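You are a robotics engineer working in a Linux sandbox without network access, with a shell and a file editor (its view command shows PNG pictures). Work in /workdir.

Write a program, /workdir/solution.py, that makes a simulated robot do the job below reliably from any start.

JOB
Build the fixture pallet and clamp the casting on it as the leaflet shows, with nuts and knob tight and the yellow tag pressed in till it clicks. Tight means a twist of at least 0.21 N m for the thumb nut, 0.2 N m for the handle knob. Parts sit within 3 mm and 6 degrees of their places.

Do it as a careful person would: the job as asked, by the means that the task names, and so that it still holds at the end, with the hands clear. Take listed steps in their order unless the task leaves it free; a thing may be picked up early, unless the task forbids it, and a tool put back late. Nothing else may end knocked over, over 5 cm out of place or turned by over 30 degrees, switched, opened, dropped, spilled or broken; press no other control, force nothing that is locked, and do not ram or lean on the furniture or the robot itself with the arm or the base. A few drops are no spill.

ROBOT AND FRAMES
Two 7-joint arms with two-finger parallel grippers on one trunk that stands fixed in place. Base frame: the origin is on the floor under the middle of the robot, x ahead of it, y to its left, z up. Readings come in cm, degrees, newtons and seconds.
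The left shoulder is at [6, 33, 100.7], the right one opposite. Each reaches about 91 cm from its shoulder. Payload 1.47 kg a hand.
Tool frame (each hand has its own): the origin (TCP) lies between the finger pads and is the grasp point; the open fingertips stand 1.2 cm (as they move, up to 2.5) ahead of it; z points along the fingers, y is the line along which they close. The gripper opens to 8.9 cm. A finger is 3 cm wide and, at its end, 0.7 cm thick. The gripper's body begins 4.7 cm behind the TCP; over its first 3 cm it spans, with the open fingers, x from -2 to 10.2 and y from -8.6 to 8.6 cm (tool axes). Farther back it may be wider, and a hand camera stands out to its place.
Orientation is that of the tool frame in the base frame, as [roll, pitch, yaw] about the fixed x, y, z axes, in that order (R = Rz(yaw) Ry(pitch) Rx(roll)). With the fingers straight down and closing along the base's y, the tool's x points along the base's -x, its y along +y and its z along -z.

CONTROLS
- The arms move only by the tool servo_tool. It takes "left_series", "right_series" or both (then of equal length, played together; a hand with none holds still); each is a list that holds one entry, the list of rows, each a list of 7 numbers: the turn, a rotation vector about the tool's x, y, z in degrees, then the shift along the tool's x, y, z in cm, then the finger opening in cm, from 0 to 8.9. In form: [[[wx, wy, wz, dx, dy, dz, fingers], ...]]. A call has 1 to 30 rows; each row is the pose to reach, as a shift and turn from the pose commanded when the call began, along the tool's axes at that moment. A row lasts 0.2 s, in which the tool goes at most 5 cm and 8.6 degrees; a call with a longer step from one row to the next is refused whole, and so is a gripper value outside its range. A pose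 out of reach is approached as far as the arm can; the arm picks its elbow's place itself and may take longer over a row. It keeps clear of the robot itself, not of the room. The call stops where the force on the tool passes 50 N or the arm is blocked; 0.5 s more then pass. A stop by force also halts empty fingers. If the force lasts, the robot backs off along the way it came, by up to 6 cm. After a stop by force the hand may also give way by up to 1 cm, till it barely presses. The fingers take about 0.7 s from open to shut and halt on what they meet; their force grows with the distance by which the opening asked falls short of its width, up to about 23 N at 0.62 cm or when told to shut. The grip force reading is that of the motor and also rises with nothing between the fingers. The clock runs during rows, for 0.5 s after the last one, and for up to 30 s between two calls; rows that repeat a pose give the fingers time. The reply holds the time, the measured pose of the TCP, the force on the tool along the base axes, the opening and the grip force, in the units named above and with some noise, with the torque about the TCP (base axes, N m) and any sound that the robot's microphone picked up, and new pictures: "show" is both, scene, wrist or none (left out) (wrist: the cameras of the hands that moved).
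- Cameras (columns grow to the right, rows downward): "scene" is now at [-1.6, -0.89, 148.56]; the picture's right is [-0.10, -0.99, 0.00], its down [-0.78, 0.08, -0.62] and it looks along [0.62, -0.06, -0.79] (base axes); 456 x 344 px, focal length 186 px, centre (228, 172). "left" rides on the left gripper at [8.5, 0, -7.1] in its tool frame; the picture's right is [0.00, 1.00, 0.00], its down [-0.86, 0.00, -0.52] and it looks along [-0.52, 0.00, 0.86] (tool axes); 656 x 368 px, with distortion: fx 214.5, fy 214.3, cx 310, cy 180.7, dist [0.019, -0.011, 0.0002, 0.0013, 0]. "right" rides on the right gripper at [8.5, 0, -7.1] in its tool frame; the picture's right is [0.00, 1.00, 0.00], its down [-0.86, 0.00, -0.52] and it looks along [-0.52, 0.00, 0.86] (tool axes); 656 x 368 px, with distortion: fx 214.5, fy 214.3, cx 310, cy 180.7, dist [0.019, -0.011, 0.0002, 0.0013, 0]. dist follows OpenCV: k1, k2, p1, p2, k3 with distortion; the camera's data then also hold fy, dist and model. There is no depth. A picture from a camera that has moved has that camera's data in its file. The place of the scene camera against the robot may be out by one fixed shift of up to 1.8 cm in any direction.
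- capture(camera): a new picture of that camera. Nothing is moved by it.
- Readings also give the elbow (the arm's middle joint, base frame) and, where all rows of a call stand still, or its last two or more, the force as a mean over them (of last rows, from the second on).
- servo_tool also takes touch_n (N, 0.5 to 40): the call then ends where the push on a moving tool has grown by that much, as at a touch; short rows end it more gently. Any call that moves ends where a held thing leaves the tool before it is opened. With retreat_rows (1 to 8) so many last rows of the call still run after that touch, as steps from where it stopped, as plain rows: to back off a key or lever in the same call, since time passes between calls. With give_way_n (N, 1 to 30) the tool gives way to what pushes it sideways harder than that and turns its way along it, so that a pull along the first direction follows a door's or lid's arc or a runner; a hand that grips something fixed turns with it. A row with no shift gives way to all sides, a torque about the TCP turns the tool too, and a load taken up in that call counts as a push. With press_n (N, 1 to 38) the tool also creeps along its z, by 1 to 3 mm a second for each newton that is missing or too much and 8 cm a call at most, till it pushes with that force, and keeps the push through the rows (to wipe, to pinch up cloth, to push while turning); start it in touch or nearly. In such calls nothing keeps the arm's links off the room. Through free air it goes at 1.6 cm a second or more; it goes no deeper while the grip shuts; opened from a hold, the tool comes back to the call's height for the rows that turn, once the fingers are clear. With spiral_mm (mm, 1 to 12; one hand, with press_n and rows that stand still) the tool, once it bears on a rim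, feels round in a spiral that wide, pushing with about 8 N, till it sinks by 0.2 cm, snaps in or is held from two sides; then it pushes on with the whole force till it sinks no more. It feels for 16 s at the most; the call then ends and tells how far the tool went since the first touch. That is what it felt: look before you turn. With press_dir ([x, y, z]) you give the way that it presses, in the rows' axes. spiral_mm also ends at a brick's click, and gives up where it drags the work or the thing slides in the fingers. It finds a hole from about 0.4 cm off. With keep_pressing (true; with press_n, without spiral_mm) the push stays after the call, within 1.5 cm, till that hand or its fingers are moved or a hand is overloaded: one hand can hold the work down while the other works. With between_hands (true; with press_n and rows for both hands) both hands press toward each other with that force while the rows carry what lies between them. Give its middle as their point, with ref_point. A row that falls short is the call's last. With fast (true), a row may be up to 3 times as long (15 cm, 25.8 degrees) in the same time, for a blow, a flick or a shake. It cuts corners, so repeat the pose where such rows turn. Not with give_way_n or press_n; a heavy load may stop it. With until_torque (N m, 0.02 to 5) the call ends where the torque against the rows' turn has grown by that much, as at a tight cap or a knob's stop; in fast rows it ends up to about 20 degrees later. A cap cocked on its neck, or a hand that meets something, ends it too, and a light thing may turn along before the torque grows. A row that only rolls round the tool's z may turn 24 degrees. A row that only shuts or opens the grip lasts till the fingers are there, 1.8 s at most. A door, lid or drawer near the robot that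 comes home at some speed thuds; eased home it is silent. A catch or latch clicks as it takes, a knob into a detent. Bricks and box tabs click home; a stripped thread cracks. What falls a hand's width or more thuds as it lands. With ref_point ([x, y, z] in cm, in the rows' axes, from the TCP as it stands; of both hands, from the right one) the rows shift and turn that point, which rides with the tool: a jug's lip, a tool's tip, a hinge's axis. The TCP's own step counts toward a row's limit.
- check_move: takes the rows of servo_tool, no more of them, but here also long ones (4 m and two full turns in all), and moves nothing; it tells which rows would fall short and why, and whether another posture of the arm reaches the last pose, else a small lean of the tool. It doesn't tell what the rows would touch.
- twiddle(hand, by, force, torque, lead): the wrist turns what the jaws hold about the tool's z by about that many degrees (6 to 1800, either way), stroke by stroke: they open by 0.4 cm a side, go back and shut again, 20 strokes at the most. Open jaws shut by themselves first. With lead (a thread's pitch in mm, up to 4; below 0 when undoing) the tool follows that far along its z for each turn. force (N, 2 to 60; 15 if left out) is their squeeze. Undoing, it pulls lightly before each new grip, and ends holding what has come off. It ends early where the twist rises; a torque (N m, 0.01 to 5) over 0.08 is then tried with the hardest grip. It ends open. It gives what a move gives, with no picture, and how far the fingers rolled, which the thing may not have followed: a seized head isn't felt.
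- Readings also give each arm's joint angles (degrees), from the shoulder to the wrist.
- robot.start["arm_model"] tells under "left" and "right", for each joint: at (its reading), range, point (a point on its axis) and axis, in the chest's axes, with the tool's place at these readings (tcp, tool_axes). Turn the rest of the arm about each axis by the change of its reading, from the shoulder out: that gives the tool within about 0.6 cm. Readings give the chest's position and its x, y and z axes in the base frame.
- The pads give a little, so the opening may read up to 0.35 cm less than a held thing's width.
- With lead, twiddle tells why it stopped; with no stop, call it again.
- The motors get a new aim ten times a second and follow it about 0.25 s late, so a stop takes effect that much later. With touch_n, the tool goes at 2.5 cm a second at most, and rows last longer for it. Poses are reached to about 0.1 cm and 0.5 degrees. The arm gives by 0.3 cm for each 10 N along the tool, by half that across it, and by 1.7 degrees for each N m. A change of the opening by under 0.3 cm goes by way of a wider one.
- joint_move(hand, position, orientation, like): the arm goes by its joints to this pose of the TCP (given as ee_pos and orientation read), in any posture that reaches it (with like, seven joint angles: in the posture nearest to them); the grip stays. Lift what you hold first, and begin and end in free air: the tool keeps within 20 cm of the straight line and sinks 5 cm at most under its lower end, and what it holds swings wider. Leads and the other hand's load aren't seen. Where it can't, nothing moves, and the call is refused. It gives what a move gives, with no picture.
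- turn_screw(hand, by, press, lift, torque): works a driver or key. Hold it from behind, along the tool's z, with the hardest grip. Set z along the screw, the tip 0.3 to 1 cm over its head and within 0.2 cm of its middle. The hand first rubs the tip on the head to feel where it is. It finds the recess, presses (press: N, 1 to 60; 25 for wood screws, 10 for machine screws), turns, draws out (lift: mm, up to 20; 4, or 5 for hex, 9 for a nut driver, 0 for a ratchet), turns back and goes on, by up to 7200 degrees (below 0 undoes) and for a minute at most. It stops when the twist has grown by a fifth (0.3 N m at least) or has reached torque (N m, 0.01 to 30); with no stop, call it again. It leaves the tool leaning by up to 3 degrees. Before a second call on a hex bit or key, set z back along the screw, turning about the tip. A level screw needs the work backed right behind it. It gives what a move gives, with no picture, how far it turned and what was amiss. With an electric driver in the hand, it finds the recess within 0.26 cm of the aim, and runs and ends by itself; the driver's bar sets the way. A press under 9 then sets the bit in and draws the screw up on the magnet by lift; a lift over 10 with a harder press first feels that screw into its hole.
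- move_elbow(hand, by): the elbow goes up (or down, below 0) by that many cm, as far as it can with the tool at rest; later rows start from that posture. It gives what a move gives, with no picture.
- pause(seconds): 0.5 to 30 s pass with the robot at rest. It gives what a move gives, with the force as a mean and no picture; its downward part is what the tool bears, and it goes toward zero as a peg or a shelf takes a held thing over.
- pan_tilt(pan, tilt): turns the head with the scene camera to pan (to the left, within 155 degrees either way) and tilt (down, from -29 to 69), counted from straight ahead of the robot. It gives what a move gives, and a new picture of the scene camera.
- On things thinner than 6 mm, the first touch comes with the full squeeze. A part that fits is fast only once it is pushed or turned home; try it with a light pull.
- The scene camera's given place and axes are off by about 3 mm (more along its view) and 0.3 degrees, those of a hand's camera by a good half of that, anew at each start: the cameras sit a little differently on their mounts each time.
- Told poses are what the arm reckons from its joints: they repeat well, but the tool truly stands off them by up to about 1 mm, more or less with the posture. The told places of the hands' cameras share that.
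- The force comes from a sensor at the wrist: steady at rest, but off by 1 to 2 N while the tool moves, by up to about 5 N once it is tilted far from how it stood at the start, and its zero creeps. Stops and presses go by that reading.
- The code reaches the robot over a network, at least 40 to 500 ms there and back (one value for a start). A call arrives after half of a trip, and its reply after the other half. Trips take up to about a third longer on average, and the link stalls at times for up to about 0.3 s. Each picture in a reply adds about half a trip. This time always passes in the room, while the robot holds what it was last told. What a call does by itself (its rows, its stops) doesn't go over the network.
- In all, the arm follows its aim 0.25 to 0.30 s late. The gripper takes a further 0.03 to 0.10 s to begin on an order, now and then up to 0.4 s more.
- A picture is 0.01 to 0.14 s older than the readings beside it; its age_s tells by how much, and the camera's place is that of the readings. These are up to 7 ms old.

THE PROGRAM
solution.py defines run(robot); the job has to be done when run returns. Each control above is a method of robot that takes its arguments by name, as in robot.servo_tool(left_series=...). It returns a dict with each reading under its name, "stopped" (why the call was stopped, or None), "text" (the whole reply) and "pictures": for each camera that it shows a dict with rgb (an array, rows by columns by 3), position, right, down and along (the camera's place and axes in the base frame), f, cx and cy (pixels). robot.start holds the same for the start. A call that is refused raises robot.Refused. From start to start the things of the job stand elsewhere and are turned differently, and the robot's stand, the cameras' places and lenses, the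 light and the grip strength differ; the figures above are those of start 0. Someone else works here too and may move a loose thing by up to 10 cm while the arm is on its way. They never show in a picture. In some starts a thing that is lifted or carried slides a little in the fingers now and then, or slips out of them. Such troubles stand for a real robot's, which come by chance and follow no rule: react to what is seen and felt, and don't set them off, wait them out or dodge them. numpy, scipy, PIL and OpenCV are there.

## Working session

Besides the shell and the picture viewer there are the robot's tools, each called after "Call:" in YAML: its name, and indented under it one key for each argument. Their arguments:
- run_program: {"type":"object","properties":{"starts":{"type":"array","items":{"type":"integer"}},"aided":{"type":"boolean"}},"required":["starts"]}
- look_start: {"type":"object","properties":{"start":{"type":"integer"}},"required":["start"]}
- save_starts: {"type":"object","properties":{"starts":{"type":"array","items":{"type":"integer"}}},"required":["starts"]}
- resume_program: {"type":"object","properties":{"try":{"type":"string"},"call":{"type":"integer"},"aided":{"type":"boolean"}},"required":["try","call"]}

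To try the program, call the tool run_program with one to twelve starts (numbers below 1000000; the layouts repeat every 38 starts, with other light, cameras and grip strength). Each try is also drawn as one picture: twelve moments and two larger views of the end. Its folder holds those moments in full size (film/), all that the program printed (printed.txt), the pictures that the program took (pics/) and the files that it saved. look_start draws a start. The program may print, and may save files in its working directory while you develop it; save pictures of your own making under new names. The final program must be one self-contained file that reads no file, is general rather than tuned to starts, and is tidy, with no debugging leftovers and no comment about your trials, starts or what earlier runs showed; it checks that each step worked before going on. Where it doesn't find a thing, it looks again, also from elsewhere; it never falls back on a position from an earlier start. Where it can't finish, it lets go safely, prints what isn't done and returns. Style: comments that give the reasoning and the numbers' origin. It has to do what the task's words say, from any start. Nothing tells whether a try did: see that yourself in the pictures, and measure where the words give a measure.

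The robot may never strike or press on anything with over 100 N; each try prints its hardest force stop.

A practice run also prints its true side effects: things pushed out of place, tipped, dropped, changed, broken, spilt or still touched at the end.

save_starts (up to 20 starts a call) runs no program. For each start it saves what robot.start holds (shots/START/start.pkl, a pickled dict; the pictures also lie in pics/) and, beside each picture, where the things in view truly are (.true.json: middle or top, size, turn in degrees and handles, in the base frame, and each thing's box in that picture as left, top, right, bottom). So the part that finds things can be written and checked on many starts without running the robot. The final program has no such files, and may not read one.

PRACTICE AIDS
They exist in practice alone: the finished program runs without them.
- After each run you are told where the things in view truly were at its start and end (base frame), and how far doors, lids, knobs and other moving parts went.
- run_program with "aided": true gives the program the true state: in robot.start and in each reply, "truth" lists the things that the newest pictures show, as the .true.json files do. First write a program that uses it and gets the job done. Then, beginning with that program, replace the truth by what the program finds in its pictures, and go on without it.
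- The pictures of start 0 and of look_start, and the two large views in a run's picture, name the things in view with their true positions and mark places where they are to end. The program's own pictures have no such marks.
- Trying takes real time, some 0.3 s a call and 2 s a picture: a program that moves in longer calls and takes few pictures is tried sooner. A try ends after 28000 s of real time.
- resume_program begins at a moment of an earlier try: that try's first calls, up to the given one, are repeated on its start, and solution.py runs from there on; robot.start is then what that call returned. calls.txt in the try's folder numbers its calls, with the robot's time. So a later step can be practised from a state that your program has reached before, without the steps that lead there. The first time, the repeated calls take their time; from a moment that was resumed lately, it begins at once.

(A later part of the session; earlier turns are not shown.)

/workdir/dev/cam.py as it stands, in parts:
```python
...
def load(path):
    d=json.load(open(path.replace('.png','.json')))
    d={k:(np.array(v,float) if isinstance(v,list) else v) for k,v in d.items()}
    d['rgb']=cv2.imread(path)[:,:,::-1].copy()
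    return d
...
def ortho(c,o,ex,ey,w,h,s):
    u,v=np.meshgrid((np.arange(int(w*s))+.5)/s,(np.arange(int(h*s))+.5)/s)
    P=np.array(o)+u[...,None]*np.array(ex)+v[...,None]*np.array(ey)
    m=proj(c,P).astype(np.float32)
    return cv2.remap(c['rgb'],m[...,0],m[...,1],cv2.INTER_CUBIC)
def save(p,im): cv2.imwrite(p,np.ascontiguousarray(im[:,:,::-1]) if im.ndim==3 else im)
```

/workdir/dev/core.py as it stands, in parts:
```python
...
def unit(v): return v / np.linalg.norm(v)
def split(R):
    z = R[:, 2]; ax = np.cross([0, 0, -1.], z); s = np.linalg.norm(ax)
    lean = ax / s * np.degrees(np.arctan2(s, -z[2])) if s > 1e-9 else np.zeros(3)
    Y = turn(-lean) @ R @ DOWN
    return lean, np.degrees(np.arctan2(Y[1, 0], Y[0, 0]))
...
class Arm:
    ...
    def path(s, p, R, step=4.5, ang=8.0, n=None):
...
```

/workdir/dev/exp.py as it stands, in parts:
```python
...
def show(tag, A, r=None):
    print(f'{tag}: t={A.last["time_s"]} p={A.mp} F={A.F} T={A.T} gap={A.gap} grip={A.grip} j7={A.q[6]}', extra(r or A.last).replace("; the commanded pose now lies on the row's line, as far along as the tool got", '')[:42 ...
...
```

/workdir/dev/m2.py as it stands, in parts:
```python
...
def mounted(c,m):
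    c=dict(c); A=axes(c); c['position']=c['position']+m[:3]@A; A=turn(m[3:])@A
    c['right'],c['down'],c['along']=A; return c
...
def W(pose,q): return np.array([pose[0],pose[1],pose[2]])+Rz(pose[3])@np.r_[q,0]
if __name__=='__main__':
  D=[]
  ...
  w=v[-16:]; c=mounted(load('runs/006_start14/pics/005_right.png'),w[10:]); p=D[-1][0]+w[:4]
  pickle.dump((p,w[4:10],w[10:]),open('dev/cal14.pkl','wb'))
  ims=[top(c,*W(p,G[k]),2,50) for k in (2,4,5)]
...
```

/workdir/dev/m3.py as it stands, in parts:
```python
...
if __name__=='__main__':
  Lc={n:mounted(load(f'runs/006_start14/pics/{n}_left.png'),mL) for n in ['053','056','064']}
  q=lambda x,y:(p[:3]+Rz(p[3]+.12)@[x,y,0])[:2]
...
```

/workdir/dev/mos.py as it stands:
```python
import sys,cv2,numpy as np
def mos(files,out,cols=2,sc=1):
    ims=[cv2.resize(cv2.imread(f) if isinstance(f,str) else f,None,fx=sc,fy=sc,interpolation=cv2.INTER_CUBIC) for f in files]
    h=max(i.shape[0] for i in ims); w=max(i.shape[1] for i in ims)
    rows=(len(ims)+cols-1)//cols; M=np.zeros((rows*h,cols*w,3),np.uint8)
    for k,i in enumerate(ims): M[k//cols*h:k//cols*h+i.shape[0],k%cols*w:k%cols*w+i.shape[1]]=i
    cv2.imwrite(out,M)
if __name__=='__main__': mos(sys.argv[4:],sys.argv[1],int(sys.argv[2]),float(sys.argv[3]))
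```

View /workdir/pics/a.png

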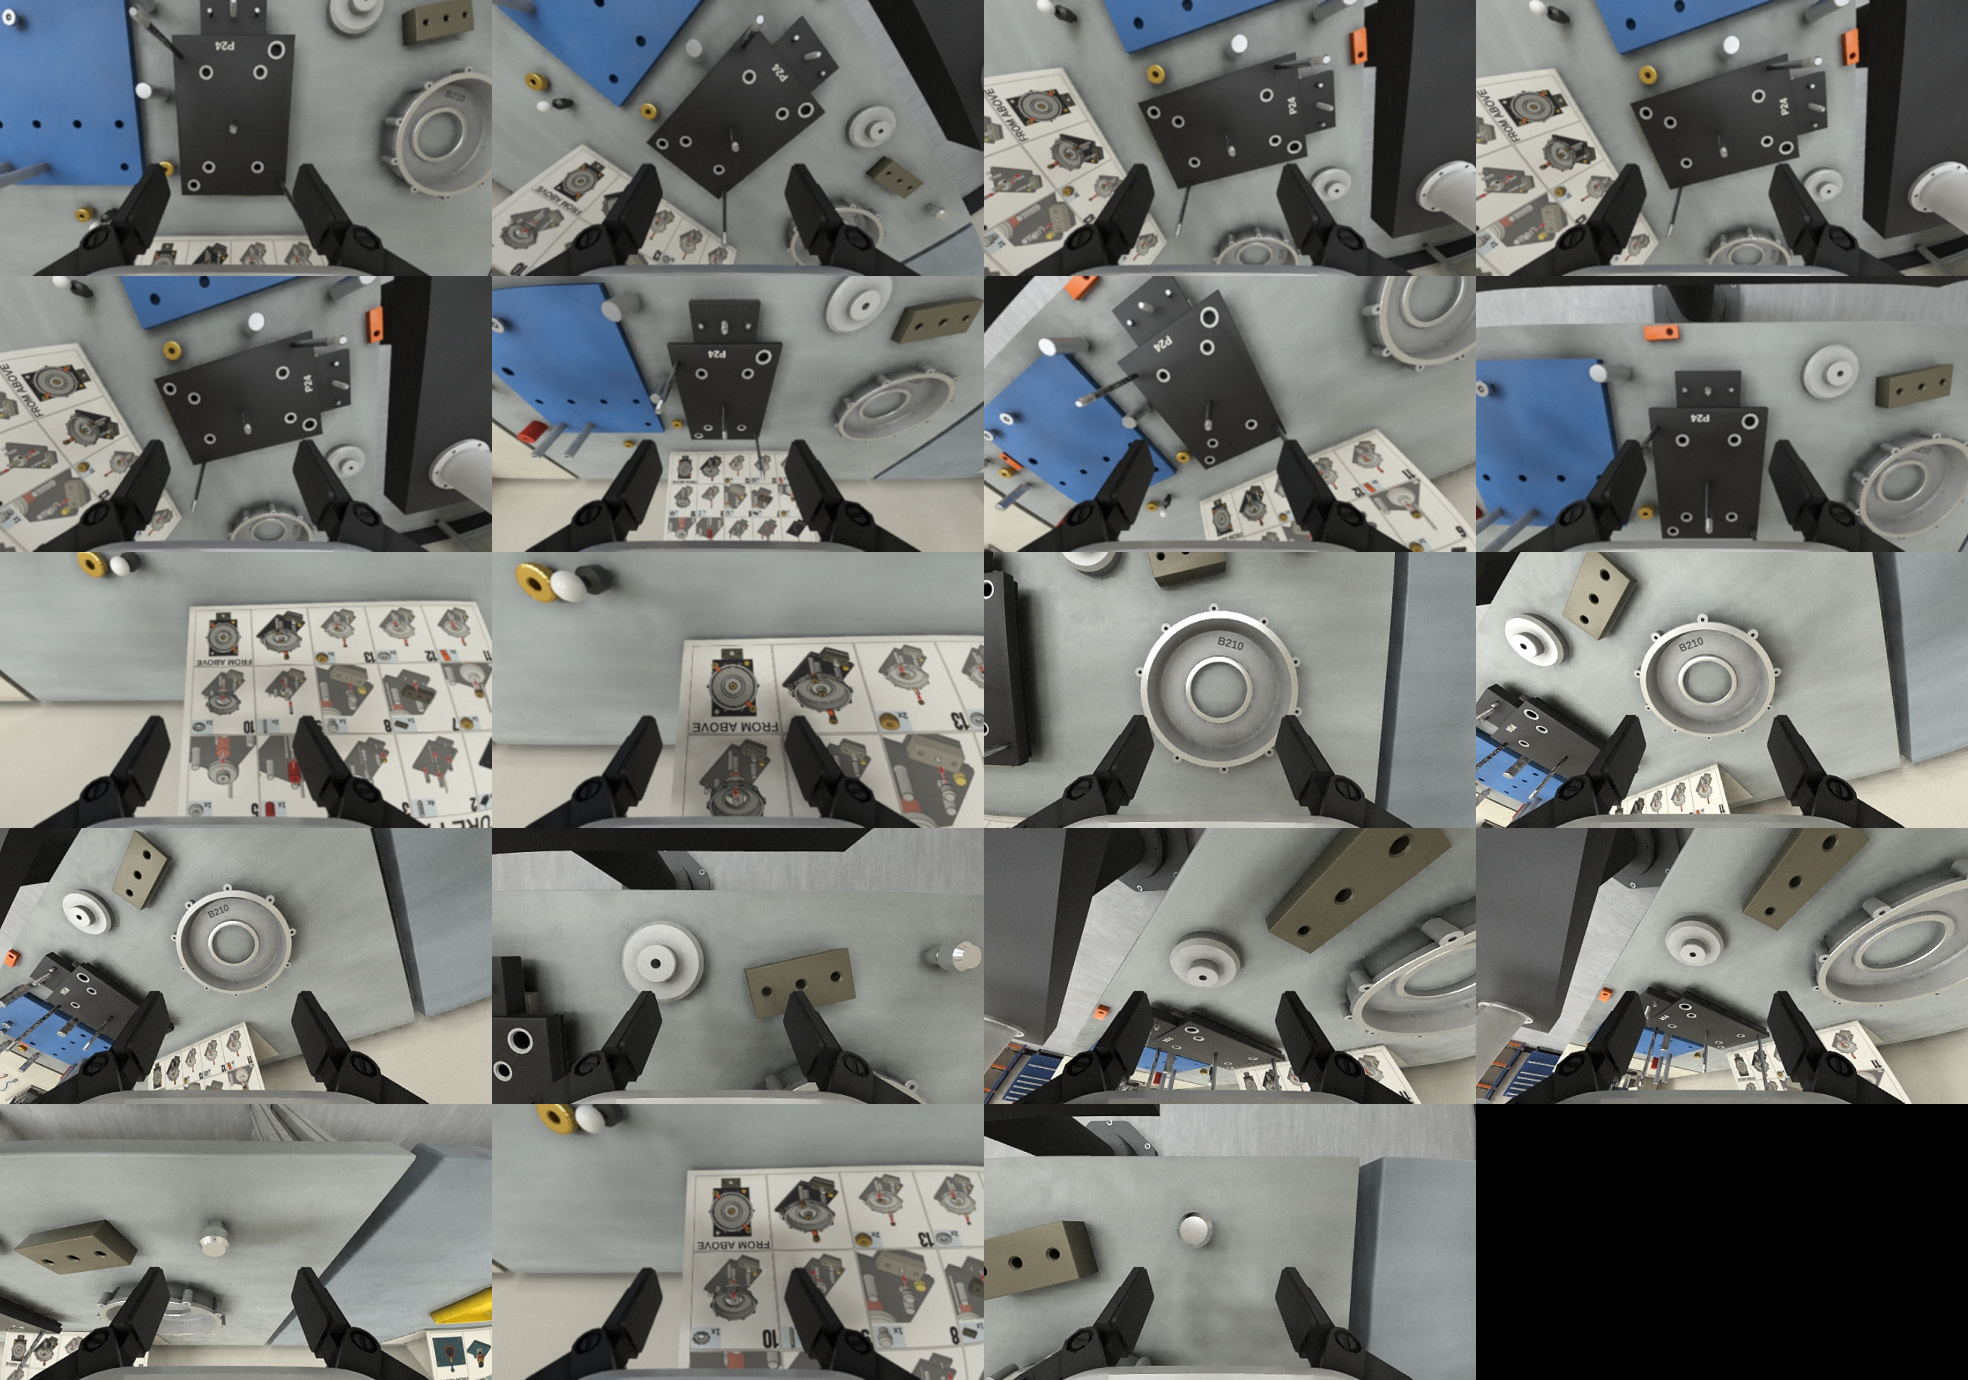

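```bash
cd /workdir; cat > dev/m4.py <<'E'
import sys,glob; sys.path.insert(0,'dev')
from m2 import *
p,mL,mR=pickle.load(open('dev/cal14.pkl','rb'))
def side(c,P,z0,z1,w=2.0,S=70):
    d=np.array(P)-c['position'][:2]; d=unit(d); ex=np.array([d[1],-d[0],0])
    im=ortho(c,np.r_[P,z1]-w*ex,ex,[0,0,-1],2*w,z1-z0,S).copy()
    im=(255*(im/255.)**.7).astype(np.uint8)
    for z in np.arange(np.ceil(z0),z1): cv2.line(im,(0,int((z1-z)*S)),(25,int((z1-z)*S)),(255,0,255)); cv2.putText(im,str(int(z)),(0,int((z1-z)*S)-2),0,.5,(255,0,255))
    for x in np.arange(-2,2.1,.5): cv2.line(im,(int((w+x)*S),0),(int((w+x)*S),10 if x%1 else 20),(255,0,255))
    return im
if __name__=='__main__':
  ims=[]
  for n in ('018','116','172'):
    c=mounted(load(f'runs/009_start14/pics/{n}_left.png'),mL); print(c['position'],c['along'])
    ims.append(side(c,[42,-16.05],93,104))
  for n in ('053','056'):
    c=mounted(load(f'runs/006_start14/pics/{n}_left.png'),mL); print(c['position'],c['along'])
  ims.append(side(c,[30.8,24.3],70,81,4.5))
  c=mounted(load(f'runs/006_start14/pics/060_left.png'),mL); print(c['position'],c['along'])
  ims.append(side(c,[30.1,51.6],70,81))
  save('pics/a.png',np.hstack(ims))
E
python3 dev/m4.py
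```

```text
[42.41 10.82 96.04] [-0.01 -0.99 -0.16]
[42.46 10.86 95.88] [ 0.   -0.99 -0.15]
[42.34 10.86 96.  ] [-0.01 -0.99 -0.15]
[23.97 35.99 87.51] [ 0.43 -0.58 -0.69]
[24.05 37.47 91.76] [ 0.43 -0.59 -0.68]
[29.83 53.42 88.88] [ 0.08  0.   -1.  ]
```

View /workdir/pics/a.png

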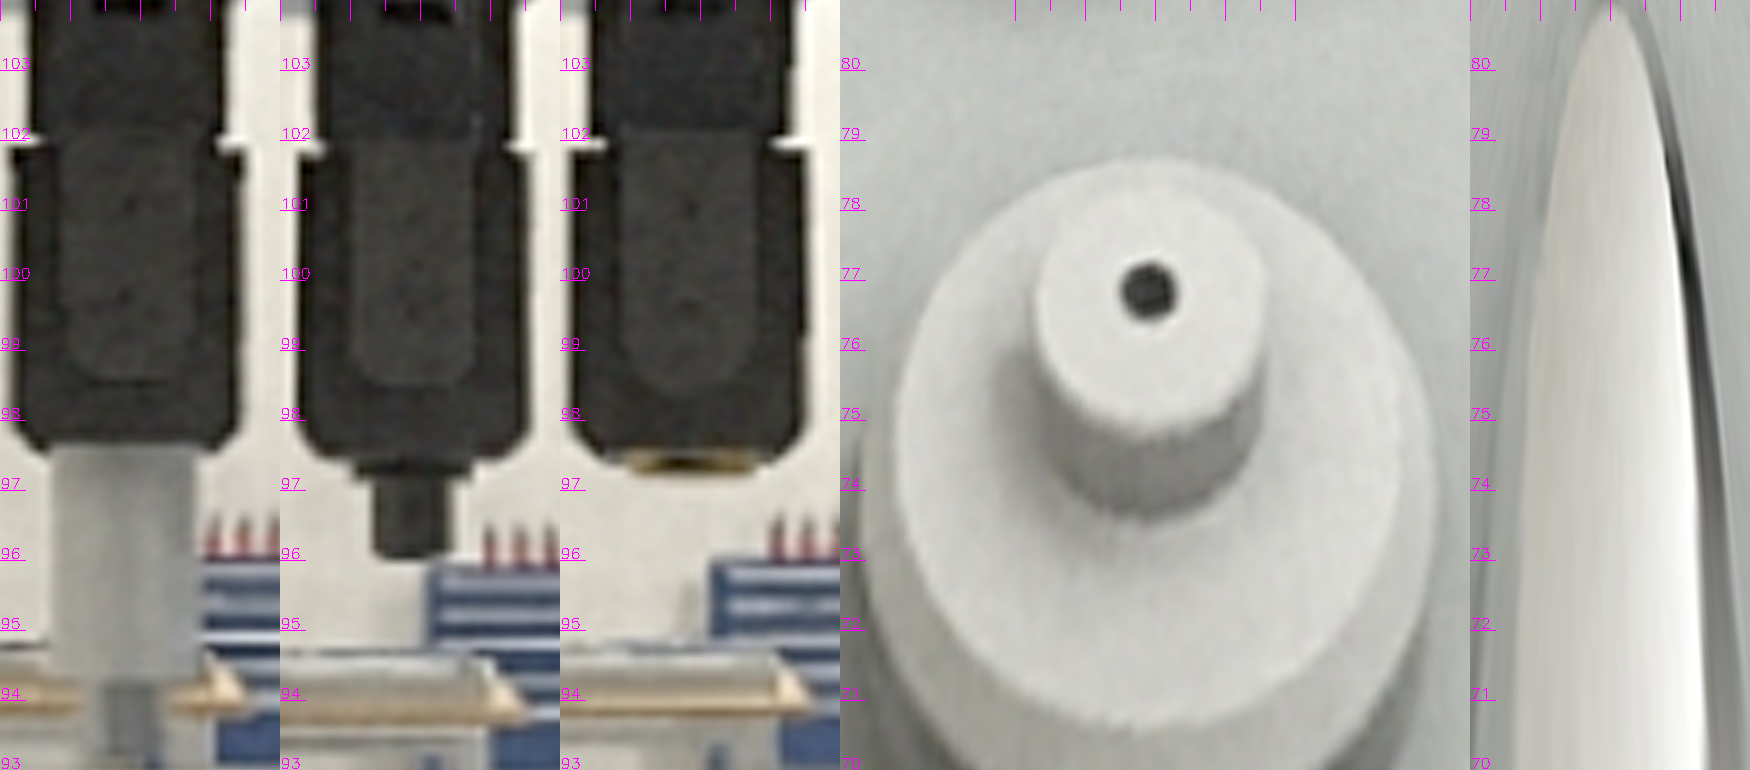

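```bash
mkdir -p /workdir/src; cd /workdir/src; cat > 1_base.py <<'E'
"""Builds the fixture pallet and clamps the casting on it, in the leaflet's order.

Lengths are in cm, angles in degrees and forces in N. A pose is a 4 x 4 matrix in the base frame.
"""
import itertools

import cv2
import numpy as np
from scipy.optimize import least_squares
from scipy.spatial.transform import Rotation

# ---------------------------------------------------------------- geometry

X, Y, Z = np.eye(3)
TABLE = 74.0                        # height of the table top
CAMERA = np.array([8.5, 0, -7.1])   # a hand's camera in its tool frame
RANDOM = np.random.default_rng(0)


def unit(v):
    return v / (np.linalg.norm(v, axis=-1, keepdims=True) + 1e-9)


def turn(vector):
    """The rotation matrix (or matrices) for a rotation vector in degrees."""
    return Rotation.from_rotvec(vector, degrees=True).as_matrix()


def turn_of(matrix):
    return Rotation.from_matrix(matrix).as_rotvec(degrees=True)


def pose(place=(0, 0, 0), axes=np.eye(3)):
    """One pose, or a stack of them if places or axes are stacked."""
    place, axes = np.asarray(place, float), np.asarray(axes, float)
    T = np.zeros(np.broadcast_shapes(place.shape[:-1], axes.shape[:-2]) + (4, 4))
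    T[..., :3, :3], T[..., :3, 3], T[..., 3, 3] = axes, place, 1
    return T


def spin(axis, degrees):
    """A pose that only turns."""
    return pose(axes=turn(np.multiply.outer(degrees, axis)))


def inverse(T):
    return np.linalg.inv(T)


def apply(T, points):
    return np.asarray(points) @ np.swapaxes(T[..., :3, :3], -1, -2) + T[..., None, :3, 3]


def angle(a, b):
    return np.degrees(np.arccos(np.clip(np.sum(unit(a) * unit(b), -1), -1, 1)))


def bearing(v):
    return np.degrees(np.arctan2(v[..., 1], v[..., 0]))


def wrap(degrees, period=360):
    return (degrees + period / 2) % period - period / 2


def align(a, b):
    """The shortest rotation vector that takes direction a to b."""
    return unit(np.cross(a, b)) * angle(a, b)[..., None]


def grid(*axes):
    return np.stack(np.meshgrid(*axes, indexing='ij'), -1).reshape(-1, len(axes))


def span(low, high, step):
    return np.linspace(low, high, int(np.ceil((high - low) / step)) + 1)


def box_points(low, high, step):
    """Points on the faces of a box."""
    points = grid(*[span(a, b, step) for a, b in zip(low, high)])
    return points[(np.isclose(points, low) | np.isclose(points, high)).any(1)]


def circle(radius, z, count, x=0, y=0):
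    a = np.arange(count) * 2 * np.pi / count
    return np.c_[x + radius * np.cos(a), y + radius * np.sin(a), np.full(count, z)]


def fingertip(opening):
    """How far the fingertips stand ahead of the TCP: they swing on links 5.5 long, from 2.5 to 1.2."""
    return np.sqrt(5.5 ** 2 - ((opening - 1.7) / 2) ** 2) - 3.0


def gripper_boxes(opening):
    """The hand as boxes (low corner, high corner) in the tool frame; pads and links come first."""
    g, t = opening / 2, fingertip(opening)
    finger = [((-1.2, g, t - 0.5), (1.2, g + 0.7, t)),              # the pad's end has cut corners
              ((-1.6, g, t - 1.1), (1.6, g + 0.7, t - 0.4)),
              ((-1.6, g, t - 4.4), (1.6, g + 1.25, t - 1.1)),
              ((-1.7, g, t - 5.6), (1.7, g + 2.7, t - 4.0)),        # knuckle and links
              ((-1.9, min(g, 1.5), -7.0), (1.9, g + 4.3, t - 5.6))]
    mirrored = [((a[0], -b[1], a[2]), (b[0], -a[1], b[2])) for a, b in finger]
    body = [((-2.2, -5.2, -7.0), (2.2, 5.2, -4.7)),
            ((-5.8, -5.2, -14.0), (4.0, 5.2, -7.0)),
            ((4.0, -3.0, -11.5), (11.2, 3.0, -6.2)),                # camera
            ((-5.0, -5.0, -30.0), (5.0, 5.0, -14.0))]               # wrist
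    return np.array(finger + mirrored + body)

E
cat > 3_vision.py <<'E'

# ---------------------------------------------------------------- pictures

def ramp(value, low, high):
    return np.clip((value - low) / (high - low), 0, 1)


def blur(image, sigma):
    return cv2.GaussianBlur(image, (0, 0), sigma)


def sample(image, u, v):
    return cv2.remap(image, u.astype(np.float32), v.astype(np.float32), cv2.INTER_LINEAR)


class View:
    """One picture, freed of distortion, with its camera's pose and the maps that shapes are matched against."""

    def __init__(self, picture, mount=None, opening=None):
        self.K = np.array([[picture['f'], 0, picture['cx']], [0, picture.get('fy', picture['f']), picture['cy']],
                           [0, 0, 1.]])
        size = picture['rgb'].shape[1::-1]
        maps = cv2.initUndistortRectifyMap(self.K, np.array(picture.get('dist', [0] * 5), float), None, self.K,
                                           size, cv2.CV_32FC1)
        self.rgb = cv2.remap(np.asarray(picture['rgb']), *maps, cv2.INTER_CUBIC, borderMode=cv2.BORDER_REPLICATE)
        self.told = pose(picture['position'], np.transpose([picture['right'], picture['down'], picture['along']]))
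        self.mount = np.eye(4) if mount is None else mount
        free = np.zeros(size[::-1], np.uint8)
        free[3:-3, 3:-3] = 1
        if opening is not None:
            free[-24:] = 0          # the gripper's body
            self.hide_fingers(free, opening)
        self.free = free
        self.maps = {}

    @property
    def pose(self):
        return self.told @ self.mount

    @property
    def eye(self):
        return self.pose[:3, 3]

    def hide_fingers(self, free, opening):
        axes = np.array([[0, 1, 0], [-0.857, 0, -0.515], [-0.515, 0, 0.857]])   # the camera in the tool frame
        for low, high in gripper_boxes(opening)[:10]:
            q = (grid(*zip(low, high)) - CAMERA) @ axes.T @ self.K.T
            cv2.fillConvexPoly(free, cv2.convexHull(np.round(q[:, :2] / q[:, 2:]).astype(np.int32)), 0)
        free[:] = cv2.erode(free, np.ones((7, 7), np.uint8))

    def project(self, points, T=None):
        """Column, row and depth of points given in the base frame, or in the frames T."""
        M = (self.K @ inverse(self.pose)[:3] @ (np.eye(4) if T is None else T)).astype(np.float32)
        q = M[..., :3] @ np.swapaxes(np.asarray(points, np.float32), -1, -2) + M[..., 3:]
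        depth = np.maximum(q[..., 2, :], 0.1)
        return q[..., 0, :] / depth, q[..., 1, :] / depth, depth

    def sees(self, points):
        u, v, depth = self.project(np.reshape(points, (-1, 3)))
        rows, columns = self.free.shape
        return (depth > 3) & (self.free[np.clip(v, 0, rows - 1).astype(int), np.clip(u, 0, columns - 1).astype(int)] > 0)

    def from_above(self, middle, half, scale):
        """Grey picture of a level square round middle; rows run along x and columns along y."""
        a = np.arange(-int(half * scale), int(half * scale) + 1) / scale
        u, v, _ = self.project(grid(a, a, [0]) + middle)
        return sample(self.rgb, u.reshape(len(a), -1), v.reshape(len(a), -1)).astype(np.float32).mean(2)

    def edges(self, softness):
        """Edge strength and direction as a vector at twice the angle, so that dark-on-light equals light-on-dark.

        It is divided by the contrast nearby: faint steel on the grey table then counts like orange on blue.
        """
        if softness not in self.maps:
            if softness:
                self.maps[softness] = blur(self.edges(0), softness) * np.float32([np.hypot(1, softness / 1.1)] * 2 + [1])
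            else:
                image = blur(self.rgb.astype(np.float32), 0.7)
                dx, dy = (cv2.Scharr(image, -1, *d, scale=1 / 32) for d in ((1, 0), (0, 1)))
                xx, xy, yy = ((a * b).sum(2) for a, b in ((dx, dx), (dx, dy), (dy, dy)))
                scale = self.free / (blur(xx + yy, 2.5) + 3 * np.median((xx + yy)[::4, ::4]) + 0.5) / 2
                self.maps[0] = np.dstack([(xx - yy) * scale, 2 * xy * scale, self.free]).astype(np.float32)
        return self.maps[softness]

    def balanced(self):
        """Log red/green, log blue/green and log brightness, each against the grey of the surroundings."""
        if 'balanced' not in self.maps:
            r, g, b = cv2.split(np.log(blur(self.rgb.astype(np.float32), 0.7) + 8))
            planes = np.dstack([r - g, b - g, np.maximum(r, np.maximum(g, b))])
            some = planes[::4, ::4][self.free[::4, ::4] > 0]
            grey = some[(np.abs(some[:, 0] - some[:, 1]) < 0.4) & (some[:, 2] > 4.5)]
            self.maps['balanced'] = planes - (np.median(grey, 0) if len(grey) > 200 else np.float32([0, 0, 5.1]))
        return self.maps['balanced']

    def colour(self, name):
        """How well each pixel fits a colour, 0 to 1, paired with whether it is free of the gripper."""
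        if name not in self.maps:
            fits = COLOURS[name](*cv2.split(self.balanced()))
            self.maps[name] = np.dstack([fits * self.free, self.free]).astype(np.float32)
        return self.maps[name]

    def forget(self):
        self.maps = {}


def match(shape, poses, views, softness=0, thin=1):
    """For each pose: how well the shape's outline lies on edges, how well its colour fits, and how much is seen."""
    sums = np.zeros((4, len(poses)))
    for view in views:
        shown = np.flatnonzero(view.sees(poses[:, :3, 3]) if shape.radius < 2 and len(poses) > 500
                               else np.ones(len(poses)))
        for chunk in np.array_split(shown, len(shown) // 3000 + 1) if len(shown) else []:
            T, visible = shape.facing(poses[chunk], view.eye, thin)
            u, v, depth = view.project(shape.outline[::thin], T)
            du, dv, _ = view.project(shape.outline[::thin] + 0.1 * shape.tangents[::thin], T)
            du, dv = du - u, dv - v
            length = np.hypot(du, dv) + 1e-6
            found = sample(view.edges(softness), u, v)
            weight = visible * (depth > 3) * np.minimum(length, 2.5) * shape.weights[::thin] * thin * 10
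            along = (found[..., 0] * (dv * dv - du * du) - found[..., 1] * 2 * du * dv) / length ** 2
            sums[:2, chunk] += (weight * along).sum(1), (weight * found[..., 2]).sum(1)
            u, v, depth = view.project(shape.inside, T)
            sums[2:, chunk] += (sample(view.colour(shape.colour), u, v) / depth[..., None]).sum(1).T
    # The added 30 pixels of outline keep a scrap at the picture's border from scoring high.
    return sums[0] / (sums[1] + 30), sums[2] / (sums[3] + 1e-6), sums[1]


def merit(shape, poses, views, softness=0, thin=1):
    edge, colour, _ = match(shape, poses, views, softness, thin)
    return edge + shape.colour_weight * (colour - 1)


def fit(shape, start, views, reach, axes=np.eye(3), rounds=7, cost=None):
    """The best pose near start, by cross-entropy search, and its merit.

    reach holds the spreads of shift and turn along the given axes; a zero keeps that freedom fixed.
    cost gives a penalty for poses that are unlikely.
    """
    reach = np.array(reach, float)
    loose = np.flatnonzero(reach)
    mean, spread = np.zeros(len(loose)), np.diag(reach[loose] ** 2)
    pixel = min(np.linalg.norm(v.eye - start[:3, 3]) / v.K[0, 0] for v in views)
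    lever = np.array([1, 1, 1] + [np.radians(shape.radius) * 0.6] * 3)[loose] / pixel

    def moved(steps):
        full = np.zeros((len(steps), 6))
        full[:, loose] = steps
        return pose(start[:3, 3] + full[:, :3] @ axes.T, turn(full[:, 3:] @ axes.T) @ start[:3, :3])

    for left in range(rounds, 0, -1):
        pixels = np.sqrt(np.mean(np.diag(spread) * lever ** 2))
        softness = 0 if left < 3 or pixels < 1.5 else 1.5 if pixels < 4 else 3
        steps = RANDOM.multivariate_normal(mean, spread, 30 * len(loose))
        poses = moved(steps)
        score = merit(shape, poses, views, softness, 2 if softness else 1) - (cost(poses) if cost else 0)
        best = steps[np.argsort(-score)[:4 * len(loose)]]
        mean, spread = best.mean(0), 0.15 * spread + np.cov(best.T, bias=True)
    best = moved([mean])
    return best[0], merit(shape, best, views)[0] - (cost(best)[0] if cost else 0)

E
cat > 2_shapes.py <<'E'

# ---------------------------------------------------------------- the parts

class Shape:
    """A part's model, about the middle of its bounding box, with z as its axis.

    solids: cylinders (radius, bottom, top) and boxes ((half x, half y), bottom, top).
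    rims: circles (radius, z) or (radius, z, x, y) that show as edges.
    lines: straight edges (from, to) other than those of the boxes.
    """

    def __init__(self, name, colour, solids, rims, round=True, lines=(), inside=None, ball=None, step=0.3):
        self.name, self.colour, self.solids, self.round = name, colour, solids, round
        self.colour_weight = 0.6
        lines, surface = list(lines), []
        for size, low, high in solids:
            if np.ndim(size):
                corners = grid((-size[0], size[0]), (-size[1], size[1]), (low, high))
                lines += [(a, b) for a, b in itertools.combinations(corners, 2) if (a != b).sum() == 1]
                surface.append(box_points(corners[0], corners[-1], 0.8))
            else:
                # Seen from +x, as facing() arranges, a cylinder's sides lie at +-y.
                lines += [((0, y, low), (0, y, high)) for y in (-size, size) if round and (size, low, high) != ball]
                surface += [circle(size, z, int(6 + 7 * size)) for z in span(low, high, 0.8)]
                surface += [circle(r, high, int(1 + 7 * r)) for r in np.arange(0, size, 0.9)]
        edges = []
        for a, b in np.array(lines, float):
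            n = int(np.ceil(np.linalg.norm(b - a) / step))
            edges += [(a + (b - a) * (i + 0.5) / n, (b - a) / n) for i in range(n)]
        for radius, z, *middle in rims:
            n = max(10, int(2 * np.pi * radius / step))
            ring = circle(radius, z, n, *middle)
            edges += zip(ring, np.cross(Z, ring - ring.mean(0)) * 2 * np.pi / n)
        self.outline, steps = np.array(edges, np.float32).transpose(1, 0, 2)
        self.tangents, self.weights = unit(steps), np.linalg.norm(steps, axis=1)
        self.surface = np.vstack(surface)
        self.radius = np.linalg.norm(self.surface, axis=1).max()
        self.low, self.high = self.surface[:, 2].min(), self.surface[:, 2].max()
        self.inside = np.array(inside, float)
        # Which outline points show, from each direction in steps of 6 degrees up and 30 round.
        up, about = np.radians(grid(np.arange(-90, 91, 6), [0] if round else np.arange(15, 360, 30))).T
        eyes = 20 * np.c_[np.cos(up) * np.cos(about), np.cos(up) * np.sin(about), np.sin(up)]
        rays = unit(eyes[:, None] - self.outline)
        hidden = np.any([self.holds(self.outline + rays * t, -0.02) for t in np.geomspace(0.12, 6, 12)], 0)
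        self.visible = (~hidden).reshape(31, -1, len(self.outline)).astype(np.float32)

    def holds(self, points, margin=0):
        """Which points, given in the part's frame, lie inside it."""
        x, y, z = np.moveaxis(points, -1, 0)
        return np.any([(z > low - margin) & (z < high + margin) &
                       ((abs(x) < size[0] + margin) & (abs(y) < size[1] + margin) if np.ndim(size)
                        else np.hypot(x, y) < size + margin) for size, low, high in self.solids], 0)

    def facing(self, poses, eye, thin=1):
        """The poses, round parts turned to face the eye, and which outline points show."""
        local = np.einsum('nij,ni->nj', poses[:, :3, :3], eye - poses[:, :3, 3])
        up = np.round((180 - angle(local, Z)) / 6).astype(int)
        if self.round:
            return poses @ spin(Z, bearing(local)), self.visible[up, 0, ::thin]
        return poses, self.visible[up, (bearing(local) // 30).astype(int) % 12, ::thin]


def rings(radius, *heights):
    return np.vstack([circle(radius, z, 6) for z in heights])


COLOURS = {
    'red': lambda r, b, v: ramp(r, 0.6, 0.9) * ramp(b, -0.45, -0.3),
    'orange': lambda r, b, v: ramp(r, 0.35, 0.55) * ramp(-b, 0.15, 0.35),
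    'yellow': lambda r, b, v: ramp(-b, 0.3, 0.55) * ramp(-r, -0.55, -0.4),
    'olive': lambda r, b, v: ramp(-b, 0.04, 0.14) * ramp(-v, 0, 0.2) * ramp(b, -0.6, -0.45),
    'blue': lambda r, b, v: ramp(b - r, 0.35, 0.6),
    'dark': lambda r, b, v: ramp(-v, 0.35, 0.7),
    'grey': lambda r, b, v: ramp(-abs(b - r), -0.75, -0.45) * ramp(v, -1.3, -0.9),
    'light': lambda r, b, v: ramp(-abs(b - r), -0.5, -0.3) * ramp(v, -0.6, -0.3),
}

POST = Shape('rest post', 'grey', [(1.05, -2.2, 3.3), (0.58, -3.3, -2.2)],
             [(1.0, 3.3), (1.08, -2.2), (0.55, -3.3)], inside=rings(0.5, -1.2, 0.6, 2.4))
TAG = Shape('tag', 'yellow', [(1.2, -0.2, 0.8), (0.8, -0.8, -0.2)], [(1.2, 0.75), (1.2, -0.2), (0.8, -0.8)],
            inside=np.vstack([rings(0.7, 0.4), rings(0.1, 0.7)]), step=0.2)
DATUM = Shape('datum ball', 'dark', [(0.9, -1.6, 0.0), (0.56, -2.7, -1.6), (0.3, 0.0, 1.1), (0.8, 1.1, 2.7)],
              [(0.9, 0.0), (0.9, -1.6), (0.55, -2.7), (0.8, 1.9)], inside=rings(0.5, -1.3, -0.7), ball=(0.8, 1.1, 2.7), step=0.2)
PILLAR = Shape('centre pillar', 'red', [(1.78, -2.3, 2.3)], [(1.75, 2.3), (1.75, -2.3), (0.5, 2.3), (0.5, -2.3)],
               inside=rings(1.3, -1.8, 0, 1.8))
SPIGOT = Shape('locating spigot', 'light', [(3.95, -1.45, -0.3), (3.5, -0.3, 0.15), (1.7, 0.15, 1.45)],
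               [(3.95, -1.45), (3.95, -0.3), (3.5, 0.15), (1.7, 0.15), (1.7, 1.45), (0.43, 1.45)], inside=rings(2.6, 0), step=0.45)
NUT = Shape('thumb nut', 'yellow', [(1.38, -0.8, 0.8)], [(1.32, 0.8), (1.32, -0.8), (0.48, 0.8), (0.48, -0.8)],
            inside=rings(0.95, -0.5, 0.5), step=0.22)
BLOCK = Shape('handle block', 'olive', [((4.7, 2.4), -1.1, 1.1)],
              [(0.5, z, x, 0) for x in (-3.2, 0, 3.2) for z in (-1.1, 1.1)], round=False,
              inside=grid((-4, -1.6, 1.6, 4), (-1.7, 1.7), [0]), step=0.45)
KNOB = Shape('handle knob', 'grey', [(1.35, -0.3, 1.2), (1.0, 1.2, 1.55), (0.9, -1.55, -0.3)],
             [(1.0, 1.55), (1.35, 1.2), (1.35, -0.3), (0.9, -1.55)], inside=rings(0.6, 1.0), step=0.22)
SLEEVE = Shape('clamp sleeve', 'grey', [(0.9, -4.45, 4.45)], [(0.88, 4.45), (0.88, -4.45), (0.47, 4.45), (0.47, -4.45)],
               inside=rings(0.4, -3, 0, 2.5))
LUGS = circle(10.3, 1.7, 10)
CASTING = Shape('casting', 'light', [(9.2, -1.7, -1.3)],
                [(10.0, 1.7), (9.1, 1.7), (4.0, -0.5), (4.8, -0.5)] + [(0.28, 1.7, x, y) for x, y, _ in LUGS], round=False,
                inside=rings(6.5, -1), step=0.6)
FINGER = Shape('clamp finger', 'orange', [((2.4, 0.9), -0.5, 0.5)], [(0.45, 0.5, -1.1, 0), (0.45, -0.5, -1.1, 0)], round=False,
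               inside=grid((-2.0, 0, 1, 2.0), (-0.55, 0.55), [0]), step=0.22)
WASHER = Shape('clamp washer', 'grey', [(1.15, -0.25, 0.25)], [(1.13, 0.25), (1.13, -0.25), (0.45, 0.25), (0.45, -0.25)],
               inside=rings(0.8, 0), step=0.2)

E
cd ..; cat > dev/lib.py <<'E'
import glob, json, pickle, sys, time, os
sys.path.insert(0,'/workdir/dev')
for f in sorted(glob.glob('/workdir/src/[0-9]*.py')): exec(compile(open(f).read(), f, 'exec'))
from mos import mos
np.set_printoptions(precision=2, suppress=True, linewidth=200)
def loadpic(path):
    d=json.load(open(path.replace('.png','.json'))); d['rgb']=cv2.imread(path)[:,:,::-1].copy(); return d
def draw(shape,T,view,half=None,size=240,col=(255,0,255),gamma=.8):
    u,v,d=view.project(T[None,:3,3]); half=half or (shape.radius*1.35+.3)*view.K[0,0]/d[0]
    s=size/2/half; A=np.array([[s,0,size/2-s*u[0]],[0,s,size/2-s*v[0]]])
    im=cv2.warpAffine(view.rgb[:,:,::-1],A,(size,size),flags=cv2.INTER_CUBIC); im=(255*(im/255.)**gamma).astype(np.uint8)
    if col:
        TT,vis=shape.facing(T[None],view.eye); u,v,_=view.project(shape.outline,TT)
        for a,b,w in zip(u[0],v[0],vis[0]):
            if w: cv2.circle(im,(int((a*s+A[0,2])*16),int((b*s+A[1,2])*16)),16,col,-1,cv2.LINE_AA,4)
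    return im
def label(im,t): cv2.putText(im,t,(2,12),0,.42,(0,0,0),3); cv2.putText(im,t,(2,12),0,.42,(0,255,255),1); return im
E
cat > dev/t1.py <<'E'
from lib import *
ims=[]
for f,g in (('runs/011_start9/pics/005_right.png',8.9),('runs/009_start14/pics/135_right.png',3.55),('runs/009_start14/pics/117_right.png',1.8)):
    t=time.time(); v=View(loadpic(f),opening=g); t1=time.time(); e=v.edges(0); t2=time.time(); v.colour('grey'); print(t1-t,t2-t1,time.time()-t2)
    im=(255*(v.rgb[:,:,::-1]/255.)**.5).astype(np.uint8); c,_=cv2.findContours(v.free,cv2.RETR_LIST,1); cv2.drawContours(im,c,-1,(255,0,255))
    ims+=[im,cv2.cvtColor(np.clip(np.hypot(e[...,0],e[...,1])*180,0,255).astype(np.uint8),8)]
mos(ims,'pics/a.png',2)
E
python3 dev/t1.py
```

```text
0.023125410079956055 0.025493383407592773 0.008708715438842773
0.016739606857299805 0.021312236785888672 0.009447336196899414
0.016532421112060547 0.02274775505065918 0.008307933807373047
```

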